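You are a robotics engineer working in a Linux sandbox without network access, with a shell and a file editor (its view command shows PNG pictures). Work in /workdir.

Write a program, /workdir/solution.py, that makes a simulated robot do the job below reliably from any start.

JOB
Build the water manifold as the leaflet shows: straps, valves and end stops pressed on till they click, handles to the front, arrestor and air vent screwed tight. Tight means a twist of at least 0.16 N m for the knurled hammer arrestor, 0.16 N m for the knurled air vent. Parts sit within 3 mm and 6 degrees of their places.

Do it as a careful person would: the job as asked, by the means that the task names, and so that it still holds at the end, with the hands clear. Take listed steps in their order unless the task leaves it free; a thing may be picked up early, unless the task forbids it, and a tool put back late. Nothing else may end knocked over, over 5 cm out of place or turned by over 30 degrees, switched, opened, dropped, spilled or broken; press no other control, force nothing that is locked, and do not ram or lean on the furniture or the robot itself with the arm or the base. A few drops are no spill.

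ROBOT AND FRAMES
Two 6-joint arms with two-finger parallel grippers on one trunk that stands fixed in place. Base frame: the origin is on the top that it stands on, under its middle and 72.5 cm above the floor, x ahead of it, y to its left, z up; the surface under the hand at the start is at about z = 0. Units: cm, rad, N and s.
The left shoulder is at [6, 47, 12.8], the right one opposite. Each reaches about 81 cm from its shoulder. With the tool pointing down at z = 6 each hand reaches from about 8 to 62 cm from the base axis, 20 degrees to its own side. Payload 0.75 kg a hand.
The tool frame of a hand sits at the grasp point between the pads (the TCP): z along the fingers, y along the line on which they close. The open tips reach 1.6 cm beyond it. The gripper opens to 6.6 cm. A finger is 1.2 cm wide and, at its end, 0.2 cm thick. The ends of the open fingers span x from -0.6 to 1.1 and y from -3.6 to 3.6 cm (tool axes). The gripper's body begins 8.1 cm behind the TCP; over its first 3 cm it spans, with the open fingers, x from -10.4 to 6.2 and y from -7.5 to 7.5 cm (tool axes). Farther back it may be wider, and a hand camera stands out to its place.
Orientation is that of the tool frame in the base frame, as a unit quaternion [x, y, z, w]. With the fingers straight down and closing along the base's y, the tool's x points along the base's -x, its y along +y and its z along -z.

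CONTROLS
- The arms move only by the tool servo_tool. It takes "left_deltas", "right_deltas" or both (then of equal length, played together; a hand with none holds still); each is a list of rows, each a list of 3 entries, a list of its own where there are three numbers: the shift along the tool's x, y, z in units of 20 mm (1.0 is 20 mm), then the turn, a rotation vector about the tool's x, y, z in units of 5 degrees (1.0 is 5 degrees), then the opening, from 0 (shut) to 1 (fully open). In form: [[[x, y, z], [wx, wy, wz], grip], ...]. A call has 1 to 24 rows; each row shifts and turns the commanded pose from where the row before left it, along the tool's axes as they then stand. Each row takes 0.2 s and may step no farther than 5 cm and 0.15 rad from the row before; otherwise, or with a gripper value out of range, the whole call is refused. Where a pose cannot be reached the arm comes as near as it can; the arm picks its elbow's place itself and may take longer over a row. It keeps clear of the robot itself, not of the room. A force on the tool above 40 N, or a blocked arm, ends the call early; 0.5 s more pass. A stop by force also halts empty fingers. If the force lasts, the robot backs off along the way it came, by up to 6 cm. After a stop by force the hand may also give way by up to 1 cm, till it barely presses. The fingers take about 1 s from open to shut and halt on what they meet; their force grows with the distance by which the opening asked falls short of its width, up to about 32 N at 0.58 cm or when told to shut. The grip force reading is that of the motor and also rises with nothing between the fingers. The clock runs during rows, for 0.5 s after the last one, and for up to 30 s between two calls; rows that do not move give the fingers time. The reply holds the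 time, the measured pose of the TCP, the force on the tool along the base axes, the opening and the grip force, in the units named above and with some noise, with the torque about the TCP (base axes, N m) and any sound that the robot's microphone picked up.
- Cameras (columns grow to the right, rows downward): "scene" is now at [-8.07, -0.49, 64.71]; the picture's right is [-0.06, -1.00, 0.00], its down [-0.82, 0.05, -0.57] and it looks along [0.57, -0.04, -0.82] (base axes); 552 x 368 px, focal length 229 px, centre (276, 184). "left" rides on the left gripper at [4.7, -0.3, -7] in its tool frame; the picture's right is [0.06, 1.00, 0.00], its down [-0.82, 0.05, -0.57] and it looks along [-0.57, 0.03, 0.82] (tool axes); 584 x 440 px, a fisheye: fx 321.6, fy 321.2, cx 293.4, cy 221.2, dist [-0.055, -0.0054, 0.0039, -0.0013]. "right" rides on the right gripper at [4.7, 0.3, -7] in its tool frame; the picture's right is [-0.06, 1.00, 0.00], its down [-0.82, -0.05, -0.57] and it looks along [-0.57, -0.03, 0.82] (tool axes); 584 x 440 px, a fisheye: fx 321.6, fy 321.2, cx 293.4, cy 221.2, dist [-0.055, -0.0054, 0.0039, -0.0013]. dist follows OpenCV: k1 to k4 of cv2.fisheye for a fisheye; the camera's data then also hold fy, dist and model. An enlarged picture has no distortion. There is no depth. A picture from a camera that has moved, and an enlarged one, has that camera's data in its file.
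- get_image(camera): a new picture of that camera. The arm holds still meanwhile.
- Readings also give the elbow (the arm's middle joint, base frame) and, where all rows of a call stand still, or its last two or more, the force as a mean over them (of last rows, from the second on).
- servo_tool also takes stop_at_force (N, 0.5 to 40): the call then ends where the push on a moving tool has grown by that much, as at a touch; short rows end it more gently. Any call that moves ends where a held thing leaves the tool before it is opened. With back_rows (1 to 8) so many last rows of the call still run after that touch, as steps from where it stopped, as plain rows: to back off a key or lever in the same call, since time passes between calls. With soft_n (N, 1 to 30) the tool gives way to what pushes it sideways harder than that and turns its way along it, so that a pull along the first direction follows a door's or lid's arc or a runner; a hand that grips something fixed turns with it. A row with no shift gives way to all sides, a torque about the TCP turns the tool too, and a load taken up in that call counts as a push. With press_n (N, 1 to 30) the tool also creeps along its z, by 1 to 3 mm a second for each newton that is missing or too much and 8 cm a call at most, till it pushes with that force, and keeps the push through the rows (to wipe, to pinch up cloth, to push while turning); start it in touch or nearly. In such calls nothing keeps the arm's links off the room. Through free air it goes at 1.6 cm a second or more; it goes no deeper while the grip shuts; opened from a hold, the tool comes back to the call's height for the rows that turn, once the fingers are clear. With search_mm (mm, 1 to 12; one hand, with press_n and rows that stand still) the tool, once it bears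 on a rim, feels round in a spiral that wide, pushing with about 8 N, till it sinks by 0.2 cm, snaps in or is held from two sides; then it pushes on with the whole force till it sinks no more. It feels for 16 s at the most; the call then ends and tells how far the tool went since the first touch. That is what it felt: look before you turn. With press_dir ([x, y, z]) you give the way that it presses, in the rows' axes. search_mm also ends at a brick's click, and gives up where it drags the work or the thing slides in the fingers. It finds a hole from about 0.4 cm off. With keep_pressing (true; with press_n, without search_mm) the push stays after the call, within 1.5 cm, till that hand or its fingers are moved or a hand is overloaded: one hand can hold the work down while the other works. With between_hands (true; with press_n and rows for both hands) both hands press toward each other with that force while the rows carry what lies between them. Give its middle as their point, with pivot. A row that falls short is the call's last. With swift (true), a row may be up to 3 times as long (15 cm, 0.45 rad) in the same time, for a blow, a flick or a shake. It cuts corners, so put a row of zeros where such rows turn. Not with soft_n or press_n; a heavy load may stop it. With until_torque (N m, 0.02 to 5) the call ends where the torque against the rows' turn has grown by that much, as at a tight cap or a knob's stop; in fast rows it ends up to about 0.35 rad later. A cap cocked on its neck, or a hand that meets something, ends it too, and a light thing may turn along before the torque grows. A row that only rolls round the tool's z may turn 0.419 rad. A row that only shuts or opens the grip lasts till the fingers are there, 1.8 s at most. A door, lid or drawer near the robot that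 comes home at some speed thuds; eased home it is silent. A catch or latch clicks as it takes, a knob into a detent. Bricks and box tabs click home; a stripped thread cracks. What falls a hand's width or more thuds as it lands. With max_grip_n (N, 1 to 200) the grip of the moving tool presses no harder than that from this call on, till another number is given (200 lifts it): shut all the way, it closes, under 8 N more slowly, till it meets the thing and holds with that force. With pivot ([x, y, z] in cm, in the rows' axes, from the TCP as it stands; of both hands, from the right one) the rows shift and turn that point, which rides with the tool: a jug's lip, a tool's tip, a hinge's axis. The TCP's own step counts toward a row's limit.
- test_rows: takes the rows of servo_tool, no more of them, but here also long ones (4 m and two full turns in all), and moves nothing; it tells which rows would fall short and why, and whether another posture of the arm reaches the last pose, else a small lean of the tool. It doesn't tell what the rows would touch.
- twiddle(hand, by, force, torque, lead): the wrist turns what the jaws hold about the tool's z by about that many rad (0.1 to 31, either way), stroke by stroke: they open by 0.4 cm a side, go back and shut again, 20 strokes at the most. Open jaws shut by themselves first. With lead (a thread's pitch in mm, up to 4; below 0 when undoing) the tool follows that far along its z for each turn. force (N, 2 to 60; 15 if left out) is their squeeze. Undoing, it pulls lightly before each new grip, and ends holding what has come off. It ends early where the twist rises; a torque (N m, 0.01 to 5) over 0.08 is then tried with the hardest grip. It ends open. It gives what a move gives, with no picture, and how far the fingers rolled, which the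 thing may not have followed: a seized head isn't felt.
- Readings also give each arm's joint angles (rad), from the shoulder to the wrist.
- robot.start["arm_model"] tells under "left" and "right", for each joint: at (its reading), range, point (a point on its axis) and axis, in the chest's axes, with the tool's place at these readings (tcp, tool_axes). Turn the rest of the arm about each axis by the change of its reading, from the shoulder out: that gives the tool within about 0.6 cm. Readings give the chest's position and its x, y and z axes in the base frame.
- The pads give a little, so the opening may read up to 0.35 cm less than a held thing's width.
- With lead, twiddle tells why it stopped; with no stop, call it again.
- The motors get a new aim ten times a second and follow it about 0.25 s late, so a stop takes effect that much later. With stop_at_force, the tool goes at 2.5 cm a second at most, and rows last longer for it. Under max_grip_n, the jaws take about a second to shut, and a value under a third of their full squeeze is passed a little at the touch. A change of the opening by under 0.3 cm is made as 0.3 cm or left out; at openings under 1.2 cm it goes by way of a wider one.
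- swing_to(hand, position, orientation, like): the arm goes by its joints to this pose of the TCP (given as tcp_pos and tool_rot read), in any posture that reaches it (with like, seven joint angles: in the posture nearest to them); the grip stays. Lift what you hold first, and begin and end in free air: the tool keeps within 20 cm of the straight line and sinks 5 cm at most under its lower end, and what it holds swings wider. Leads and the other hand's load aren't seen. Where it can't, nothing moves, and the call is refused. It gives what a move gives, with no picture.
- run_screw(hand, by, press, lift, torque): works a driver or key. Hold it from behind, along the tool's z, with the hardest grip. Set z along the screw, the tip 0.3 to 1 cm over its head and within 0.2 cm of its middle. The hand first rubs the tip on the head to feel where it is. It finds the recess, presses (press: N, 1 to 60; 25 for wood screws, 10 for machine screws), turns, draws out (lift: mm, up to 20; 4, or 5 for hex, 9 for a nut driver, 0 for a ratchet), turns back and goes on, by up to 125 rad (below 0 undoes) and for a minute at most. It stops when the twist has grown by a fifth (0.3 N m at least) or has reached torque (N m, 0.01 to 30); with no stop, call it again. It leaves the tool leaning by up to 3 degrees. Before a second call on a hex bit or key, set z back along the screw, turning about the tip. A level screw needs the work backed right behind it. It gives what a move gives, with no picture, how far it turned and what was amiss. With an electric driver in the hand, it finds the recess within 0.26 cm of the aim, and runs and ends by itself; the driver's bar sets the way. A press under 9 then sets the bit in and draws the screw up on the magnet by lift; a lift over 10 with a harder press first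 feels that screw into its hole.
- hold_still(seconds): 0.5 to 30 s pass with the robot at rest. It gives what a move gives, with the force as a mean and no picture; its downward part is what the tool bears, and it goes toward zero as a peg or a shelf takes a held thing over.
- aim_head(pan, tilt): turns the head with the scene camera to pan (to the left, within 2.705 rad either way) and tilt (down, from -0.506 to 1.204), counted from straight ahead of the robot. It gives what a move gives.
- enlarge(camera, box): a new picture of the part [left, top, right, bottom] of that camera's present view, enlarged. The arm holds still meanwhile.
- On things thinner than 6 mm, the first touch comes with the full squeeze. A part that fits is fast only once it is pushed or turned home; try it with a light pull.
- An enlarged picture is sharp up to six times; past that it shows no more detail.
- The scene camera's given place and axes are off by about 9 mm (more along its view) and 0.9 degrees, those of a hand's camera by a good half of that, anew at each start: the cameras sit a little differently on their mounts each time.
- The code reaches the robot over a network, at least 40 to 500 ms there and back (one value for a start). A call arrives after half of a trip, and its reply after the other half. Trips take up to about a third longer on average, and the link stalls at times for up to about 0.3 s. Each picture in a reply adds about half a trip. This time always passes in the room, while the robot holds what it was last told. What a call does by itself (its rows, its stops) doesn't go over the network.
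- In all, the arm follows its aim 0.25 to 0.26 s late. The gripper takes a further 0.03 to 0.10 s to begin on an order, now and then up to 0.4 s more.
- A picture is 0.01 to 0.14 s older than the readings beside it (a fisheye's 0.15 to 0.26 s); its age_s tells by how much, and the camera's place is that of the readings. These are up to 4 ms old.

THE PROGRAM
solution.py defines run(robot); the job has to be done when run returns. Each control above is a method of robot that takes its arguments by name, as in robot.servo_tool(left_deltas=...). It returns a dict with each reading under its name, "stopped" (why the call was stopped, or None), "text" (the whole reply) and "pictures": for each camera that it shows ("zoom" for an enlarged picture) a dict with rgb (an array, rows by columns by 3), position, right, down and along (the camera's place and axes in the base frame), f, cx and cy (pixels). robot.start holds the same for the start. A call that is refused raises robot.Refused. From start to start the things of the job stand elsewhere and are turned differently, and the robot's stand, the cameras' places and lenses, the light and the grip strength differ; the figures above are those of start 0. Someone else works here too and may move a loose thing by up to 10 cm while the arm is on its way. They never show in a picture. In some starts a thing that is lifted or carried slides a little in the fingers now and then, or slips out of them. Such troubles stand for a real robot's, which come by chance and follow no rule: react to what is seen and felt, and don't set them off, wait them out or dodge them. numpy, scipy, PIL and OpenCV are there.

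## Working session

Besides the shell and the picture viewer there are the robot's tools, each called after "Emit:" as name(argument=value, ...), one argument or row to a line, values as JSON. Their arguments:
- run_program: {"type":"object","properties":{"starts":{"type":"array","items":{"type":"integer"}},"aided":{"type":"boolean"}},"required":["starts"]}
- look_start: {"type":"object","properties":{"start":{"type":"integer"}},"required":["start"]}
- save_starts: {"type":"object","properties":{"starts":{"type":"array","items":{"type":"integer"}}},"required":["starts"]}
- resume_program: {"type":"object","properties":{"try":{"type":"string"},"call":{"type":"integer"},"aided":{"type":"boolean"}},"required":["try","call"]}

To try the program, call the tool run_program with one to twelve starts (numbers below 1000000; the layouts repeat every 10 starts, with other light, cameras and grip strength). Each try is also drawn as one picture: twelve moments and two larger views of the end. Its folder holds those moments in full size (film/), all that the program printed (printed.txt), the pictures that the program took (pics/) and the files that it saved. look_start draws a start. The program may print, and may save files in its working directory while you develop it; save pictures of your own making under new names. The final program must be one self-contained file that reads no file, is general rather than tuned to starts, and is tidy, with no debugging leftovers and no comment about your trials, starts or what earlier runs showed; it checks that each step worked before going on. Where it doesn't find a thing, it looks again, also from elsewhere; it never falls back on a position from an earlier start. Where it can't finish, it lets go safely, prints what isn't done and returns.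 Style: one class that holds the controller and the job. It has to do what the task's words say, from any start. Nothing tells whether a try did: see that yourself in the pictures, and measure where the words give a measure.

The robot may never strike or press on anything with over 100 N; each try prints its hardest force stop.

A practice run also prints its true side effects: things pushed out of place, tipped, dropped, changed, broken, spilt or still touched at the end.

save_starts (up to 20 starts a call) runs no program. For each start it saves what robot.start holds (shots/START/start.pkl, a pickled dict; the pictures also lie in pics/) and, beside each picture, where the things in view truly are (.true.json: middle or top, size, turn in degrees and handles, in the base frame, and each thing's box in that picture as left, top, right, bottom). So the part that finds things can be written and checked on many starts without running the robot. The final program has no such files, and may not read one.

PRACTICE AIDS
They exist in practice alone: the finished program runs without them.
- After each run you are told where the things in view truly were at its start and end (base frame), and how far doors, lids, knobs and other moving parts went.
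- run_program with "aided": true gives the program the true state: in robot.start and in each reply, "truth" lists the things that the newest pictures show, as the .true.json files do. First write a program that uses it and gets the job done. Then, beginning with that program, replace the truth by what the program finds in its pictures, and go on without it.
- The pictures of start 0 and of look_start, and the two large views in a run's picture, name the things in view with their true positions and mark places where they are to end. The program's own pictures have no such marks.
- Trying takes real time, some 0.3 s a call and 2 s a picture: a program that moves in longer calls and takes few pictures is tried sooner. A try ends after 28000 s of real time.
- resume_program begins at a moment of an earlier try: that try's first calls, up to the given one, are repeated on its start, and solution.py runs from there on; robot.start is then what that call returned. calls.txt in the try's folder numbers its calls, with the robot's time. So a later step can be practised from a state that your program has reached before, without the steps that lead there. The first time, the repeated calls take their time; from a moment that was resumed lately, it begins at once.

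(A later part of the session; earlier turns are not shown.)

```bash
cd /workdir && cat src/70_sense* src/20_parts*
```

```text
    # ------------------------------------------------------------ looking

    def picture(self, camera, box=None):
        if box is None:
            return self.call('get_image', camera=camera)['pictures'][camera]
        return self.call('enlarge', camera=camera, box=[int(v) for v in box])['pictures']['zoom']

    def hand_view(self, arm):
        return balanced(make_view(self.picture(arm.side, WIDE), located(arm.camera)), arm.camera)

    def panorama(self):
        """A sharp view of the whole work area from the head."""
        whole = self.picture('scene')
        self.head.local = camera_pose(whole)
        corners = project(make_view(whole, self.head.local), [(-6, 40, 0), (-6, -40, 0), (58, 45, 10), (58, -45, 10)])
        low, high = np.maximum(corners.min(0), 0), np.minimum(corners.max(0), whole['rgb'].shape[1::-1])
        spans = [((a, (a + b) / 2 + 2), ((a + b) / 2 - 2, b)) for a, b in zip(low, high)]
        tiles = [self.picture('scene', (xs[0], ys[0], xs[1], ys[1])) for xs, ys in itertools.product(*spans)]
        return balanced(make_view(mosaic(whole, tiles), located(self.scene)), self.scene)

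    def hiding(self, camera):
        """The parts of the robot that may stand in a camera's way."""
        return self.fixtures + [item for arm in self.arms if arm.camera is not camera
                                for item in arm_shape(arm.chain, true_angles(arm, arm.q), arm.width)]

    def shown(self, camera):
        return self.parts + (camera.parent.fingers if camera.parent.chain else [])

    def canvas(self, view, camera, without=()):
        things = [(body.solid, located(body)) for body in self.shown(camera) if body not in without]
        return make_canvas(view, self.hiding(camera) + things)

    def match(self, view, camera, rough=(), guess=0):
        """Brings the belief into line with a view; notes for each part how much shows and how well it matched."""
        shown = self.shown(camera)
        wanted = [body for body in shown if body.name != 'leaflet' or camera is self.scene]
        counts, shares = register(self.belief, view, camera, shown, self.hiding(camera), wanted, rough, guess)
        for body, count, share in zip(shown, counts, shares):
            body.seen, body.fit = count, share
        view.pose = located(camera)

    def family(self, part):
        return [other for other in self.parts if rides_on(other, part)]

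    def agreement(self, part=None):
        """How well a part with all that it bears, or else all parts, matched the last view; 1 if too little showed."""
        family = self.family(part) if part else self.parts
        seen = sum(other.seen for other in family)
        return sum(other.seen * other.fit for other in family) / seen if seen > 12 else 1.0

    def orient(self, view, arm):
        """Matches a view of a hand's camera that may be far from where it is read, from several first guesses."""
        before, best = memo(self.belief), (-1, None)
        guesses = np.zeros((12, len(self.belief.cov)))
        guesses[1:, arm.slot] = np.random.default_rng(0).multivariate_normal(0 * ARM_DOUBT, before[0][arm.slot, arm.slot], 11)
        for guess in guesses:
            recall(self.belief, before)
            self.match(view, arm.camera, [arm.fingers, self.parts], guess)
            best = max(best, (self.agreement() % 1, memo(self.belief)), key=lambda item: item[0])
            if best[0] > 0.56:
                break
        recall(self.belief, best[1])

    def unsettle(self, part, shift):
        """Allows for a part having slid by about so much, in the fingers or on what it stands on."""
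        if part.parent in self.arms:
            loosen(self.belief, part, (shift, 0.02, shift, 0.005, shift / 4, 0.01), located(part.parent))
        else:
            size = np.ptp(part.solid.bounds, axis=0).max()
            loosen(self.belief, part, (shift, shift, 0.01, 0.002, 0.002, 2 * shift / size))

    def look(self, arm, *needed):
        """Matches a new picture of a hand's camera. The load and the needed parts are also sought farther off;
        it is a setback if they are not found, the load only on its way to a needed part."""
        view = self.hand_view(arm)
        needed = [part for part in (arm.load, *needed) if part]
        for part in needed:
            self.unsettle(part, 0.15 if part is arm.load else 0.04)
        before = memo(self.belief)
        self.match(view, arm.camera)
        for part in needed:
            score, after = self.agreement(part), memo(self.belief)
            if score < 0.9:
                recall(self.belief, before)
                self.unsettle(part, 0.8)
                self.match(view, arm.camera, [self.family(part)])
                if not score + 0.08 < self.agreement(part) < 1:
                    recall(self.belief, after)
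        for part in needed if needed != [arm.load] else ():
            if self.agreement(part) < (0.3 if part is arm.load else 0.42):
                recall(self.belief, before)
                if part is not arm.load and part.name != 'board':
                    self.refute(part)
                    self.seek(view, arm.camera)
                raise Setback(f'the {part.name} is not where it was thought to be')
        self.stale |= any(part.seen > 25 and part.fit < 0.2 for part in self.loose())

    # ------------------------------------------------------------ finding the parts

    @property
    def board(self):
        return self.seats[0].part

    def missing(self):
        stock = Counter([seat.name for seat in self.seats] + ['rack', 'leaflet'])
        return list((stock - Counter(part.name for part in self.parts)).elements())

    def add_part(self, name, at, parent, doubt):
        part = add_body(self.belief, np.zeros(6), name=name, solid=KINDS[name].solid, local=at, seen=0, fit=0)
        attach(self.belief, part, parent, at, doubt)
        self.parts.append(part)
        return part

    def forget(self, part):
        for other in self.family(part):
            self.parts.remove(other)
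        for seat in self.seats:
            if seat.part not in self.parts:
                seat.part, seat.fast, seat.done = None, False, False
        for arm in self.arms:
            if arm.load is part:
                arm.load = None

    def refute(self, part):
        self.refuted.append(middle_of(part))
        self.forget(part)

    def seek(self, view, camera):
        """Searches a view for the parts that are missing, the large ones first."""
        def possible(points, level):
            if level:
                return (np.abs(apply(inv(located(self.board)), points)[..., :2]) < (18, 8.5)).all(-1)
            x, (far, wide) = points[..., 0], (100, 30) if 'leaflet' in names else (66, 52)
            allowed = (x > -12) & (x < far) & (np.abs(points[..., 1]) < wide)
            return allowed * np.where((x > self.edges[0]) & (x < self.edges[1]), 1, 0.4)

        for group in (['board'], ['blue bar', 'red bar', 'rack'], ['leaflet'], HANDLING):
            names = [name for name in self.missing() if name in group or name.split()[-1] in group]
            if not names:
                continue
            canvas, known = self.canvas(view, camera), list(self.parts)
            standing = [(part.solid, located(part)) for part in known if part.name not in ('board', 'leaflet')]
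            for name, at in search(canvas, names, possible, (0, 1.8) if self.refuted and self.board else (0,), standing):
                middle = apply(at, KINDS[name].solid.bounds.mean(0))
                if camera is self.scene and any(np.linalg.norm(middle - spot) < 1.2 for spot in self.refuted):
                    continue
                part = self.add_part(name, at, None, ON_TABLE * (0.5 if group is HANDLING else 1.5))
                if name == 'board':
                    self.seats[0].part, self.seats[0].done = part, True
                if name == 'rack':
                    self.fill_rack(canvas, part)
            self.match(view, camera)

    def fill_rack(self, canvas, rack):
        """Tells which pipe stands in which hole."""
        options = [(gain_of(canvas, KINDS[name].solid, located(rack) @ hole), name, k)
                   for name in ('blue pipe', 'red pipe') for k, hole in enumerate(HOLES)]
        taken = set()
        for gain, name, k in sorted(options, reverse=True):
            if gain > 0 and k not in taken and name in self.missing():
                self.add_part(name, located(rack) @ HOLES[k], rack, (0.05, 0.05, 0.02, 0.01, 0.01, 0))
                taken.add(k)

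    def refind_board(self, view):
        """Finds the board, with all that is on it, near where it stood."""
        board, family = self.board, self.family(self.board)
        world = compose([(part.solid, inv(located(board)) @ located(part)) for part in family])
        whole = kind(make_solid(world.blocks, world.cones, world.material[:-1]), WOOD,
                     (turned(Z, heading(located(board)[:3, 0]) - 45 * DEG), 90))
        canvas = self.canvas(view, self.scene, family)
        at = proposals(canvas, whole, project(canvas, middle_of(board)).astype(int), 0)
        if at:
            attach(self.belief, board, None, at[0], ON_TABLE)
            self.match(view, self.scene)

    def drop_absent(self, least):
        """Gives up the loose parts that matched the last view badly."""
        fast = [seat.part for seat in self.seats if seat.done] + [arm.load for arm in self.arms]
        for part in list(self.parts):
            if part in self.parts and part not in fast and self.agreement(part) < least:
                self.forget(part)

    def survey(self):
        """Checks with the head's camera that all is where it is thought to be, and searches for what is not."""
        view = self.panorama()
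        if self.parts:
            self.match(view, self.scene)
        else:
            self.edges = table_top(view)
        if self.board and self.agreement(self.board) < 0.35:
            self.refind_board(view)
        self.drop_absent(0.33)
        self.seek(view, self.scene)
        self.stale = False

    def inspect(self, arm, tool):
        """Looks over the table from a pose of a hand, for parts that have gone and for those that are missing."""
        self.travel(arm, tool)
        view = self.hand_view(arm)
        self.orient(view, arm)
        if self.agreement() > 0.45:
            self.drop_absent(0.3)
            self.seek(view, arm.camera)

    def viewpoint(self, arm, target, bearing):
        """A tool pose from which a hand's camera looks down at a point, as nearly as it can from that bearing."""
        points = self.obstacles()
        for turn, slant in itertools.product((0, 45, -45, 90, -90, 135, -135, 180), (15, 30)):
            camera = pose(target) @ turned(Z, bearing + turn * DEG) @ turned(Y, -slant * DEG) @ pose(Z * 33)
            tool = camera @ pose(rot=np.c_[Y, X, -Z]) @ inv(arm.camera.local)
            q = inverse(arm.chain, tool)
            if ease(arm.chain, q) > 0.1 and room_at(arm.chain, q, OPEN, points) > 1.9:
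                return tool
        return None

    def hunt(self, name):
        """Looks for a missing part with the hands' cameras, all over the table and from two sides."""
        last = self.refuted[-1] if self.refuted else np.array([10, 0, 0])
        spots = [np.array([x, y, 0.0]) for x in (10, 28, 46) for y in (-32, -11, 11, 32)]
        spots.sort(key=lambda spot: np.linalg.norm(spot - last))
        for bearing, spot in itertools.product((0, math.pi), [last * (1, 1, 0)] + spots):
            if name not in self.missing():
                return
            arm = self.arms[int(spot[1] < 0)]
            tool = self.viewpoint(arm, spot, bearing)
            if tool is not None and not arm.load:
                arm.grip = OPEN
                self.inspect(arm, tool)

    def calibrate(self, arm):
        """Lets a hand's camera see the table from two places, which shows how the arm's readings are off."""
        side = math.copysign(1, arm.chain.shoulder[1])
        arm.grip = OPEN
        self.inspect(arm, pose((22, side * 14, 23)) @ turned(Z, -side * 50 * DEG) @ DOWN)
        arm.grip = 3.6
        self.inspect(arm, pose((24, side * 26, 18)) @ turned(Z, -side * 20 * DEG) @ turned(Y, -20 * DEG) @ DOWN)


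# ---------------------------------------------------------------- the parts
# A part's frame lies in the middle of its foot; on the board, x runs to the right and y to the back.

PORT_PITCH, BAR_ROW, POST_X = 5.4, 4.2, 14.85
UPRIGHT = pose()
HOLES = [pose((x, y, 0.4)) for y in (-5, 0, 5) for x in (-2.5, 2.5)]


def board_solid():
    pieces = [block(WOOD, (-18, 18), (-8.48, 8.48), (0, 1.8)),
              block(BLUE, (-4.48, 4.48), (6.48, 8.15), (1.75, 1.81)),
              block(RED, (-4.48, 4.48), (-6.48, -8.15), (1.75, 1.81))]
    for side in (1, -1):
        xs, x = (side * 13.45, side * 16.6), side * POST_X
        pieces += [block(STEEL, xs, ys, (2.78, 4)) for ys in ((-6.6, -5.6), (-2.8, 2.8), (5.6, 6.6))]
        pieces += [block(STEEL, xs, (-6.6, 6.6), (1.8, 2.78)),
                   block(STEEL, (side * 16.1, side * 16.6), (-6.6, 6.6), (2.78, 4)),
                   block(STEEL, (x - 1.12, x + 1.12), (-1.12, 1.12), (4, 5.4)),
                   block(STEEL, (x - 0.52, x + 0.52), (-0.52, 0.52), (5.4, 6.7))]
    return solid(*pieces)


def bar_solid(colour):
    stubs = [lathe(COPPER, [(2.5, 0.77), (4.62, 0.77), (4.72, 0.67)], X * PORT_PITCH * k) for k in (-2, -1, 0, 1)]
    return solid(block(colour, (-16, 16), (-1.28, 1.28), (0, 2.5)), *stubs,
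                 lathe(BRASS, [(2.5, 0.77), (3.83, 0.77), (3.93, 0.67)], X * PORT_PITCH * 2))


def valve_solid(colour):
    return solid(lathe(WHITE, [(0, 1.27), (0.15, 1.27)]), lathe(BRASS, [(0.15, 1.34), (5.85, 1.34)]),
                 lathe(WHITE, [(5.85, 1.27), (6, 1.27)]), lathe(BORE, [(-0.005, 0.8), (6.005, 0.8)]),
                 lathe(BRASS, [(1.2, 0.49), (1.96, 0.49)], Z * 3, -Y),
                 block(colour, (-0.57, 0.57), (-1.96, -2.635), (1.47, 4.53)))


def pipe_solid(colour):
    return solid(lathe(colour, [(0, 0.77), (9, 0.77)]), lathe(BORE, [(-0.005, 0.575), (9.005, 0.575)]))


def lying(height, radius, slope=0.0, roll=0.0):
    """The pose of a round part that lies along x with its middle over the origin."""
    return pose(Z * radius) @ turned(Y, math.pi / 2 + slope) @ turned(Z, roll) @ pose(-Z * height / 2)


def kind(shape, colours, *rests):
    """rests: the ways in which it can rest on a table, each with the range of headings worth trying."""
    return Record(solid=shape, colours=np.atleast_1d(colours), rests=[(at, span * DEG) for at, span in rests])


KINDS = {
    'board': kind(board_solid(), WOOD, (UPRIGHT, 360)),
    'leaflet': kind(solid(block(PAPER, (-21, 21), (0, 0.3), (0.2, 25.9), ((-21, 21), (14.85, 15.15)))),
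                    PAPER, (turned(Z, -105 * DEG), 30)),
    'rack': kind(solid(block(WOOD, (-4.7, 4.7), (-7.2, 7.2), (0, 2.97))), WOOD, (UPRIGHT, 180)),
    'strap': kind(solid(*[block(BLACK, (s * 0.55, s * 6.37), (-1.19, 1.19), (0, 1.37)) for s in (1, -1)],
                        *[block(BLACK, (-0.55, 0.55), (s * 0.55, s * 1.19), (0, 1.37)) for s in (1, -1)]),
                  BLACK, (UPRIGHT, 180)),
    'end stop': kind(solid(lathe(WHITE, [(0, 1.27), (0.15, 1.27)]), lathe(BRASS, [(0.15, 1.33), (2.62, 1.33), (2.93, 1.03)])),
                     BRASS, (UPRIGHT, 0), (lying(2.93, 1.35), 360)),
    'vent': kind(solid(lathe(BRASS, [(0, 1.59), (1.93, 1.59)]),
                       lathe(STEEL, [(1.93, 1.59), (2.4, 1.78), (5.72, 1.78), (6.22, 1.375)]),
                       lathe(RED, [(6.22, 0.485), (7.15, 0.485)])),
                 [BRASS, RED], (UPRIGHT, 0), (lying(7.15, 1.8), 360)),
    'arrestor': kind(solid(lathe(BRASS, [(0, 1.595), (1.77, 1.595)]),
                           lathe(COPPER, [(1.77, 1.33), (9.53, 1.33), (10.03, 1.2), (10.43, 0.85), (10.68, 0.28)])),
                     COPPER, (UPRIGHT, 0), (lying(10.7, 1.5, 2 * DEG), 360))}
for name, colour in (('blue', BLUE), ('red', RED)):
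    KINDS[f'{name} bar'] = kind(bar_solid(colour), colour, (UPRIGHT, 360), *[
        (pose(Z * 1.28) @ turned(X, side * math.pi / 2) @ pose(-Z * 1.25), 360) for side in (1, -1)])
    KINDS[f'{name} valve'] = kind(valve_solid(colour), BRASS, (UPRIGHT, 360), (lying(6, 1.35, 0, 17 * DEG), 360))
    KINDS[f'{name} pipe'] = kind(pipe_solid(colour), colour, (lying(9, 0.8), 180), (UPRIGHT, 0))
```

Emit:
run_program(
  starts=[121,122,123,124,126,127,128,129],
)

```text
start 121: the program ran to its end; ended at 989 s after 569 calls; force stops 5, the hardest at 44 N; side effects: none; picture: runs/030_start121/film.png
truly, at the start (base frame, cm): blue manifold bar middle [44.9, 0.4, 2.4], turned -89.0 degrees; blue pex pipe middle [35.4, 25.9, 4.9], turned -86.0 degrees; blue pex pipe middle [40.4, 26.2, 4.9], turned -86.0 degrees; blue pex pipe middle [45.4, 26.6, 4.9], turned -86.0 degrees; blue pex pipe middle [35.8, 20.9, 4.9], turned -86.0 degrees; red manifold bar middle [39.7, -5.2, 2.4], turned -89.0 degrees; red pex pipe middle [40.8, 21.3, 4.9], turned -86.0 degrees; red pex pipe middle [45.8, 21.6, 4.9], turned -86.0 degrees; blue shut-off valve middle [19.3, 19.9, 3.1], turned -101.0 degrees; blue shut-off valve middle [11.7, 15.8, 3.1], turned -120.0 degrees; blue shut-off valve middle [15.3, 27.4, 1.2], turned -42.0 degrees; blue shut-off valve middle [25.6, 21.9, 3.1], turned -106.0 degrees; knurled hammer arrestor middle [43.3, -27.6, 5.4], turned -72.0 degrees; red shut-off valve middle [23.0, -28.3, 3.1], turned -67.0 degrees; red shut-off valve middle [10.9, -25.4, 3.1], turned -63.0 degrees; brass end stop middle [30.7, -28.8, 1.5], turned -61.0 degrees
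truly, at the end (base frame, cm): blue manifold bar middle [31.4, -4.4, 5.4], turned -90.0 degrees; blue pex pipe middle [35.4, 25.9, 4.9], turned -86.0 degrees; blue pex pipe middle [40.4, 26.2, 4.9], turned -86.0 degrees; blue pex pipe middle [45.4, 26.6, 4.9], turned -86.0 degrees; blue pex pipe middle [35.8, 20.9, 4.9], turned -86.0 degrees; red manifold bar middle [23.1, -4.5, 5.4], turned -90.0 degrees; red pex pipe middle [40.8, 21.3, 4.9], turned -86.0 degrees; red pex pipe middle [45.8, 21.6, 4.9], turned -86.0 degrees; blue shut-off valve middle [30.8, -9.7, 8.7], turned -92.0 degrees; blue shut-off valve middle [30.8, 1.0, 8.7], turned -91.0 degrees; blue shut-off valve middle [30.8, 6.5, 8.7], turned 80.0 degrees; blue shut-off valve middle [30.8, -4.3, 8.7], turned -93.0 degrees; knurled hammer arrestor middle [31.4, -15.2, 11.0], turned -42.0 degrees; red shut-off valve middle [23.0, -28.3, 3.1], turned -67.0 degrees; red shut-off valve middle [10.9, -25.4, 3.1], turned -63.0 degrees; brass end stop middle [30.7, -28.8, 1.5], turned -61.0 degrees
blue valve: the blue valve did not go on
blue valve: the blue valve is not home
blue valve: the blue valve is not home
blue valve: the blue valve is not home
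blue valve: the blue valve is not home
blue valve: the blue valve is not home
blue valve: the blue valve is not home
blue valve: the blue valve is not where it was thought to be
blue valve: the blue valve is not where it was thought to be
Not done: blue valve, red valve, red valve, end stop, end stop, blue pipe, blue pipe, blue pipe, blue pipe, red pipe, red pipe

start 122: the program ran to its end; ended at 866 s after 537 calls; force stops 4, the hardest at 46 N; side effects: none; picture: runs/030_start122/film.png
truly, at the start (base frame, cm): blue manifold bar middle [43.4, -6.2, 2.4], turned -92.0 degrees; blue pex pipe middle [40.4, 27.6, 4.9], turned -95.0 degrees; blue pex pipe middle [45.4, 27.2, 4.9], turned -95.0 degrees; blue pex pipe middle [50.4, 26.7, 4.9], turned -95.0 degrees; blue pex pipe middle [40.0, 22.7, 4.9], turned -95.0 degrees; red manifold bar middle [8.6, -11.5, 2.4], turned -92.0 degrees; red pex pipe middle [44.9, 22.2, 4.9], turned -95.0 degrees; red pex pipe middle [49.9, 21.7, 4.9], turned -95.0 degrees; blue shut-off valve middle [18.4, 18.1, 3.1], turned -112.0 degrees; blue shut-off valve middle [10.6, 18.6, 1.2], turned -75.0 degrees; blue shut-off valve middle [31.4, 26.3, 3.1], turned -52.0 degrees; blue shut-off valve middle [31.2, 20.3, 3.1], turned -70.0 degrees; knurled hammer arrestor middle [45.0, -26.3, 5.4], turned -87.0 degrees; red shut-off valve middle [14.5, -24.5, 3.1], turned -62.0 degrees; red shut-off valve middle [22.6, -35.4, 3.1], turned -106.0 degrees; brass end stop middle [25.3, -28.3, 1.5], turned -86.0 degrees
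truly, at the end (base frame, cm): blue manifold bar middle [31.3, -5.1, 5.4], turned -90.0 degrees; blue pex pipe middle [40.4, 27.6, 4.9], turned -95.0 degrees; blue pex pipe middle [45.4, 27.2, 4.9], turned -95.0 degrees; blue pex pipe middle [50.4, 26.7, 4.9], turned -95.0 degrees; blue pex pipe middle [40.0, 22.7, 4.9], turned -95.0 degrees; red manifold bar middle [22.9, -5.0, 5.4], turned -90.0 degrees; red pex pipe middle [44.9, 22.2, 4.9], turned -95.0 degrees; red pex pipe middle [49.9, 21.7, 4.9], turned -95.0 degrees; blue shut-off valve middle [30.6, 0.3, 8.7], turned -90.0 degrees; blue shut-off valve middle [30.8, 6.2, 8.7], turned 47.0 degrees; blue shut-off valve middle [30.6, -10.5, 8.7], turned -91.0 degrees; blue shut-off valve middle [30.6, -5.1, 8.7], turned -92.0 degrees; knurled hammer arrestor middle [31.3, -15.9, 11.0], turned -57.0 degrees; red shut-off valve middle [14.5, -24.5, 3.1], turned -62.0 degrees; red shut-off valve middle [22.6, -35.4, 3.1], turned -106.0 degrees; brass end stop middle [25.3, -28.3, 1.5], turned -86.0 degrees
blue valve: the blue valve is not home
blue valve: the blue valve is not home
blue valve: the blue valve is not home
blue valve: the blue valve is not home
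blue valve: the blue valve is not home
blue valve: the blue valve is not home
blue valve: the blue valve is not home
blue valve: the blue valve is not home
Not done: blue valve, red valve, red valve, end stop, end stop, blue pipe, blue pipe, blue pipe, blue pipe, red pipe, red pipe

start 123: the program ran to its end; ended at 949 s after 506 calls; force stops 0; side effects: none; picture: runs/030_start123/film.png
truly, at the start (base frame, cm): blue manifold bar middle [45.4, -4.6, 2.4], turned -88.0 degrees; blue pex pipe middle [42.3, 26.5, 4.9], turned -88.0 degrees; blue pex pipe middle [47.3, 26.7, 4.9], turned -88.0 degrees; blue pex pipe middle [52.3, 26.8, 4.9], turned -88.0 degrees; blue pex pipe middle [42.5, 21.5, 4.9], turned -88.0 degrees; red manifold bar middle [39.7, -3.2, 2.4], turned -92.0 degrees; red pex pipe middle [47.5, 21.7, 4.9], turned -88.0 degrees; red pex pipe middle [52.5, 21.8, 4.9], turned -88.0 degrees; blue shut-off valve middle [14.1, 6.1, 3.1], turned -90.0 degrees; blue shut-off valve middle [11.3, 19.2, 1.2], turned -27.0 degrees; blue shut-off valve middle [20.6, 26.5, 3.1], turned -66.0 degrees; blue shut-off valve middle [33.0, 20.0, 3.1], turned -114.0 degrees; knurled hammer arrestor middle [34.4, -26.4, 5.4], turned -88.0 degrees; red shut-off valve middle [7.4, -22.4, 3.1], turned -65.0 degrees; red shut-off valve middle [17.9, -35.5, 3.1], turned -101.0 degrees; brass end stop middle [40.0, -28.2, 1.5], turned -78.0 degrees
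truly, at the end (base frame, cm): blue manifold bar middle [31.3, -5.1, 5.4], turned -90.0 degrees; blue pex pipe middle [42.3, 26.5, 4.9], turned -88.0 degrees; blue pex pipe middle [47.3, 26.7, 4.9], turned -88.0 degrees; blue pex pipe middle [52.3, 26.8, 4.9], turned -88.0 degrees; blue pex pipe middle [42.5, 21.5, 4.9], turned -88.0 degrees; red manifold bar middle [22.8, -5.0, 5.4], turned -90.0 degrees; red pex pipe middle [47.5, 21.7, 4.9], turned -88.0 degrees; red pex pipe middle [52.5, 21.8, 4.9], turned -88.0 degrees; blue shut-off valve middle [30.6, -5.0, 8.7], turned -96.0 degrees; blue shut-off valve middle [30.9, 0.8, 8.7], turned 30.0 degrees; blue shut-off valve middle [20.6, 15.2, 1.2], turned -90.0 degrees; blue shut-off valve middle [30.6, -10.5, 8.7], turned -92.0 degrees; knurled hammer arrestor middle [31.3, -15.9, 11.0], turned -87.0 degrees; red shut-off valve middle [7.4, -22.4, 3.1], turned -65.0 degrees; red shut-off valve middle [17.9, -35.5, 3.1], turned -101.0 degrees; brass end stop middle [40.0, -28.2, 1.5], turned -78.0 degrees
blue valve: the arm was stopped on its way
blue valve: the blue valve is not home
blue valve: the blue valve is not home
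blue valve: the blue valve is not home
blue valve: the blue valve is not home
blue valve: the blue valve is not home
blue valve: the blue valve is not home
blue valve: the blue valve is not home
blue valve: the blue valve is not home
Not done: blue valve, blue valve, red valve, red valve, end stop, end stop, blue pipe, blue pipe, blue pipe, blue pipe, red pipe, red pipe

start 124: the program ran to its end; ended at 939 s after 557 calls; force stops 2, the hardest at 44 N; side effects: none; picture: runs/030_start124/film.png
truly, at the start (base frame, cm): blue manifold bar middle [45.6, -8.8, 2.4], turned -90.0 degrees; blue pex pipe middle [36.7, 24.2, 4.9], turned -93.0 degrees; blue pex pipe middle [41.7, 24.0, 4.9], turned -93.0 degrees; blue pex pipe middle [46.7, 23.7, 4.9], turned -93.0 degrees; blue pex pipe middle [36.4, 19.2, 4.9], turned -93.0 degrees; red manifold bar middle [40.8, -6.1, 2.4], turned -89.0 degrees; red pex pipe middle [41.4, 19.0, 4.9], turned -93.0 degrees; red pex pipe middle [46.4, 18.7, 4.9], turned -93.0 degrees; blue shut-off valve middle [10.8, 14.7, 3.1], turned -118.0 degrees; blue shut-off valve middle [14.2, 22.3, 1.2], turned -17.0 degrees; blue shut-off valve middle [7.2, 31.1, 3.1], turned -79.0 degrees; blue shut-off valve middle [23.2, 22.2, 3.1], turned -116.0 degrees; knurled hammer arrestor middle [34.6, -28.0, 5.4], turned -74.0 degrees; red shut-off valve middle [12.0, -16.8, 3.1], turned -110.0 degrees; red shut-off valve middle [11.4, -30.7, 3.1], turned -99.0 degrees; brass end stop middle [24.4, -28.2, 1.5], turned -96.0 degrees
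truly, at the end (base frame, cm): blue manifold bar middle [31.3, -5.1, 5.4], turned -90.0 degrees; blue pex pipe middle [36.7, 24.2, 4.9], turned -93.0 degrees; blue pex pipe middle [41.7, 24.0, 4.9], turned -93.0 degrees; blue pex pipe middle [46.7, 23.7, 4.9], turned -93.0 degrees; blue pex pipe middle [36.4, 19.2, 4.9], turned -93.0 degrees; red manifold bar middle [22.8, -5.0, 5.4], turned -90.0 degrees; red pex pipe middle [41.4, 19.0, 4.9], turned -93.0 degrees; red pex pipe middle [46.4, 18.7, 4.9], turned -93.0 degrees; blue shut-off valve middle [30.6, -5.1, 8.7], turned -91.0 degrees; blue shut-off valve middle [30.7, 5.7, 8.7], turned 90.0 degrees; blue shut-off valve middle [30.6, 0.3, 8.7], turned -91.0 degrees; blue shut-off valve middle [30.6, -10.6, 8.7], turned -92.0 degrees; knurled hammer arrestor middle [31.3, -15.9, 11.0], turned -75.0 degrees; red shut-off valve middle [12.0, -16.8, 3.1], turned -110.0 degrees; red shut-off valve middle [11.4, -30.7, 3.1], turned -99.0 degrees; brass end stop middle [24.4, -28.2, 1.5], turned -96.0 degrees
blue valve: the handle of the blue valve is not to the front
blue valve: the blue valve is not home
blue valve: the blue valve is not home
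blue valve: the blue valve is not home
blue valve: the blue valve is not home
blue valve: the blue valve is not home
blue valve: the blue valve is not home
blue valve: the blue valve is not home
blue valve: the blue valve is not home
Not done: blue valve, red valve, red valve, end stop, end stop, blue pipe, blue pipe, blue pipe, blue pipe, red pipe, red pipe

start 126: the program ran to its end; ended at 1076 s after 522 calls; force stops 2, the hardest at 44 N; side effects: none; picture: runs/030_start126/film.png
truly, at the start (base frame, cm): blue manifold bar middle [46.8, -13.0, 2.4], turned 93.0 degrees; blue pex pipe middle [38.9, 26.8, 4.9], turned -87.0 degrees; blue pex pipe middle [43.9, 27.0, 4.9], turned -87.0 degrees; blue pex pipe middle [48.9, 27.3, 4.9], turned -87.0 degrees; blue pex pipe middle [39.1, 21.8, 4.9], turned -87.0 degrees; red manifold bar middle [40.6, -7.0, 2.4], turned -93.0 degrees; red pex pipe middle [44.1, 22.0, 4.9], turned -87.0 degrees; red pex pipe middle [49.1, 22.3, 4.9], turned -87.0 degrees; blue shut-off valve middle [20.9, 18.1, 1.2], turned -57.0 degrees; blue shut-off valve middle [13.1, 14.6, 3.1], turned -69.0 degrees; blue shut-off valve middle [7.6, 23.1, 3.1], turned -58.0 degrees; blue shut-off valve middle [30.2, 17.3, 3.1], turned -97.0 degrees; knurled hammer arrestor middle [40.6, -27.0, 5.4], turned -73.0 degrees; red shut-off valve middle [11.4, -19.1, 3.1], turned -92.0 degrees; red shut-off valve middle [18.7, -28.5, 3.1], turned -127.0 degrees; brass end stop middle [27.6, -27.6, 1.5], turned -82.0 degrees
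truly, at the end (base frame, cm): blue manifold bar middle [31.3, -5.1, 5.4], turned -90.0 degrees; blue pex pipe middle [38.9, 26.8, 4.9], turned -87.0 degrees; blue pex pipe middle [43.9, 27.0, 4.9], turned -87.0 degrees; blue pex pipe middle [48.9, 27.3, 4.9], turned -87.0 degrees; blue pex pipe middle [39.1, 21.8, 4.9], turned -87.0 degrees; red manifold bar middle [22.9, -5.0, 5.4], turned -90.0 degrees; red pex pipe middle [44.1, 22.0, 4.9], turned -87.0 degrees; red pex pipe middle [49.1, 22.3, 4.9], turned -87.0 degrees; blue shut-off valve middle [30.7, 5.7, 8.7], turned 89.0 degrees; blue shut-off valve middle [30.6, -5.1, 8.7], turned -88.0 degrees; blue shut-off valve middle [30.6, 0.3, 8.7], turned -90.0 degrees; blue shut-off valve middle [30.6, -10.5, 8.7], turned -90.0 degrees; knurled hammer arrestor middle [31.3, -15.9, 11.0], turned -59.0 degrees; red shut-off valve middle [11.4, -19.1, 3.1], turned -92.0 degrees; red shut-off valve middle [18.7, -28.5, 3.1], turned -127.0 degrees; brass end stop middle [27.6, -27.6, 1.5], turned -82.0 degrees
blue valve: the blue valve is not home
blue valve: the blue valve is not home
blue valve: the blue valve is not home
blue valve: the blue valve is not home
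blue valve: the blue valve is not home
blue valve: the blue valve is not home
blue valve: the blue valve is not home
blue valve: the blue valve is not home
Not done: blue valve, red valve, red valve, end stop, end stop, blue pipe, blue pipe, blue pipe, blue pipe, red pipe, red pipe

start 127: the program ran to its end; ended at 1455 s after 681 calls; force stops 0; side effects: none; picture: runs/030_start127/film.png
truly, at the start (base frame, cm): blue manifold bar middle [36.1, -4.3, 2.4], turned -90.0 degrees; blue pex pipe middle [24.4, 22.2, 4.9], turned -83.0 degrees; blue pex pipe middle [29.4, 22.8, 4.9], turned -83.0 degrees; blue pex pipe middle [34.4, 23.4, 4.9], turned -83.0 degrees; blue pex pipe middle [25.1, 17.2, 4.9], turned -83.0 degrees; red manifold bar middle [29.8, -3.5, 2.4], turned -87.0 degrees; red pex pipe middle [30.0, 17.8, 4.9], turned -83.0 degrees; red pex pipe middle [35.0, 18.5, 4.9], turned -83.0 degrees; blue shut-off valve middle [7.2, 18.7, 3.1], turned -81.0 degrees; blue shut-off valve middle [13.5, 26.0, 3.1], turned -122.0 degrees; blue shut-off valve middle [2.3, 26.4, 3.1], turned -86.0 degrees; blue shut-off valve middle [17.8, 16.8, 3.1], turned -91.0 degrees; knurled hammer arrestor middle [31.8, -30.2, 1.5], turned -101.0 degrees; red shut-off valve middle [0.5, -27.9, 3.1], turned -60.0 degrees; red shut-off valve middle [10.7, -29.6, 3.1], turned -77.0 degrees; brass end stop middle [20.4, -26.3, 1.5], turned -96.0 degrees
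truly, at the end (base frame, cm): blue manifold bar middle [21.5, -4.9, 5.4], turned -89.0 degrees; blue pex pipe middle [21.5, -10.3, 14.1], turned -119.0 degrees; blue pex pipe middle [21.4, 0.4, 14.1], turned -118.0 degrees; blue pex pipe middle [21.4, 5.8, 14.1], turned -119.0 degrees; blue pex pipe middle [21.5, -4.9, 14.1], turned -132.0 degrees; red manifold bar middle [13.0, -5.0, 5.4], turned -89.0 degrees; red pex pipe middle [12.9, 0.5, 14.1], turned -178.0 degrees; red pex pipe middle [12.9, 5.8, 14.1], turned 165.0 degrees; blue shut-off valve middle [20.7, 0.4, 8.7], turned -88.0 degrees; blue shut-off valve middle [20.8, -5.0, 8.7], turned -88.0 degrees; blue shut-off valve middle [20.7, 5.9, 8.7], turned -89.0 degrees; blue shut-off valve middle [20.8, -10.3, 8.7], turned -90.0 degrees; knurled hammer arrestor middle [21.6, -15.7, 11.0], turned 17.0 degrees; red shut-off valve middle [12.2, 0.4, 8.7], turned -89.0 degrees; red shut-off valve middle [12.2, 5.8, 8.7], turned -90.0 degrees; brass end stop middle [13.0, -5.0, 7.1], turned -13.0 degrees
red bar: the board is not where it was thought to be
red bar: the board is not where it was thought to be
red bar: the board is not where it was thought to be
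The manifold is built.

start 128: the program ran to its end; ended at 805 s after 486 calls; force stops 2, the hardest at 43 N; side effects: none; picture: runs/030_start128/film.png
truly, at the start (base frame, cm): blue manifold bar middle [46.1, -4.9, 2.4], turned -89.0 degrees; blue pex pipe middle [34.7, 25.4, 4.9], turned -90.0 degrees; blue pex pipe middle [39.7, 25.5, 4.9], turned -90.0 degrees; blue pex pipe middle [44.7, 25.5, 4.9], turned -90.0 degrees; blue pex pipe middle [34.7, 20.4, 4.9], turned -90.0 degrees; red manifold bar middle [40.2, -6.5, 2.4], turned -88.0 degrees; red pex pipe middle [39.7, 20.5, 4.9], turned -90.0 degrees; red pex pipe middle [44.7, 20.5, 4.9], turned -90.0 degrees; blue shut-off valve middle [9.4, 7.5, 1.2], turned -90.0 degrees; blue shut-off valve middle [18.3, 25.0, 3.1], turned -56.0 degrees; blue shut-off valve middle [27.8, 25.8, 3.1], turned -106.0 degrees; blue shut-off valve middle [24.7, 17.6, 3.1], turned -104.0 degrees; knurled hammer arrestor middle [38.0, -27.4, 5.4], turned -95.0 degrees; red shut-off valve middle [11.6, -17.0, 3.1], turned -105.0 degrees; red shut-off valve middle [17.0, -31.5, 3.1], turned -75.0 degrees; brass end stop middle [22.7, -27.7, 1.5], turned -95.0 degrees
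truly, at the end (base frame, cm): blue manifold bar middle [31.2, -5.1, 5.4], turned -90.0 degrees; blue pex pipe middle [34.7, 25.4, 4.9], turned -90.0 degrees; blue pex pipe middle [39.7, 25.5, 4.9], turned -90.0 degrees; blue pex pipe middle [44.7, 25.5, 4.9], turned -90.0 degrees; blue pex pipe middle [34.7, 20.4, 4.9], turned -90.0 degrees; red manifold bar middle [22.8, -5.0, 5.4], turned -90.0 degrees; red pex pipe middle [39.7, 20.5, 4.9], turned -90.0 degrees; red pex pipe middle [44.7, 20.5, 4.9], turned -90.0 degrees; blue shut-off valve middle [30.5, 5.8, 8.7], turned 85.0 degrees; blue shut-off valve middle [30.6, 0.3, 8.7], turned -90.0 degrees; blue shut-off valve middle [30.6, -10.5, 8.7], turned -91.0 degrees; blue shut-off valve middle [30.6, -5.1, 8.7], turned -91.0 degrees; knurled hammer arrestor middle [31.2, -15.9, 11.0], turned -90.0 degrees; red shut-off valve middle [11.6, -17.0, 3.1], turned -105.0 degrees; red shut-off valve middle [17.0, -31.5, 3.1], turned -75.0 degrees; brass end stop middle [22.7, -27.7, 1.5], turned -95.0 degrees
blue valve: the blue valve is not home
blue valve: the blue valve is not home
blue valve: the blue valve is not home
blue valve: the blue valve is not home
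blue valve: the blue valve is not home
blue valve: the blue valve is not home
blue valve: the blue valve is not home
blue valve: the blue valve is not home
Not done: blue valve, red valve, red valve, end stop, end stop, blue pipe, blue pipe, blue pipe, blue pipe, red pipe, red pipe

start 129: the program ran to its end; ended at 575 s after 293 calls; force stops 0; side effects: none; picture: runs/030_start129/film.png
truly, at the start (base frame, cm): blue manifold bar middle [35.6, -8.0, 2.4], turned -88.0 degrees; blue pex pipe middle [24.6, 25.3, 4.9], turned -93.0 degrees; blue pex pipe middle [29.6, 25.0, 4.9], turned -93.0 degrees; blue pex pipe middle [34.6, 24.7, 4.9], turned -93.0 degrees; blue pex pipe middle [24.3, 20.3, 4.9], turned -93.0 degrees; red manifold bar middle [29.1, -4.7, 2.4], turned -89.0 degrees; red pex pipe middle [29.3, 20.0, 4.9], turned -93.0 degrees; red pex pipe middle [34.3, 19.7, 4.9], turned -93.0 degrees; blue shut-off valve middle [8.4, 19.7, 3.1], turned -90.0 degrees; blue shut-off valve middle [-0.7, 12.9, 3.1], turned -108.0 degrees; blue shut-off valve middle [7.7, 31.1, 1.2], turned -132.0 degrees; blue shut-off valve middle [16.3, 18.8, 3.1], turned -84.0 degrees; knurled hammer arrestor middle [25.9, -26.7, 5.4], turned -85.0 degrees; red shut-off valve middle [7.1, -29.3, 3.1], turned -88.0 degrees; red shut-off valve middle [-2.9, -22.2, 3.1], turned -71.0 degrees; brass end stop middle [18.9, -28.6, 1.5], turned -98.0 degrees
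truly, at the end (base frame, cm): blue manifold bar middle [21.2, -4.9, 5.4], turned -90.0 degrees; blue pex pipe middle [24.6, 25.3, 4.9], turned -93.0 degrees; blue pex pipe middle [29.6, 25.0, 4.9], turned -93.0 degrees; blue pex pipe middle [34.6, 24.7, 4.9], turned -93.0 degrees; blue pex pipe middle [24.3, 20.3, 4.9], turned -93.0 degrees; red manifold bar middle [31.8, -5.8, 2.4], turned 90.0 degrees; red pex pipe middle [29.3, 20.0, 4.9], turned -93.0 degrees; red pex pipe middle [34.3, 19.7, 4.9], turned -93.0 degrees; blue shut-off valve middle [8.4, 19.7, 3.1], turned -90.0 degrees; blue shut-off valve middle [-0.7, 12.9, 3.1], turned -108.0 degrees; blue shut-off valve middle [7.7, 31.1, 1.2], turned -132.0 degrees; blue shut-off valve middle [16.3, 18.8, 3.1], turned -84.0 degrees; knurled hammer arrestor middle [25.9, -26.7, 5.4], turned -85.0 degrees; red shut-off valve middle [7.1, -29.3, 3.1], turned -88.0 degrees; red shut-off valve middle [-2.9, -22.2, 3.1], turned -71.0 degrees; brass end stop middle [18.9, -28.6, 1.5], turned -98.0 degrees
red bar: the board is not where it was thought to be
red bar: the board is not where it was thought to be
red bar: the board is not where it was thought to be
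red bar: the board is not where it was thought to be
red bar: the board is not where it was thought to be
red bar: the board is not where it was thought to be
red bar: the board is not where it was thought to be
red bar: the board is not where it was thought to be
Not done: red bar, strap, strap, vent, arrestor, blue valve, blue valve, blue valve, blue valve, red valve, red valve, end stop, end stop, blue pipe, blue pipe, blue pipe, blue pipe, red pipe, red pipe
```

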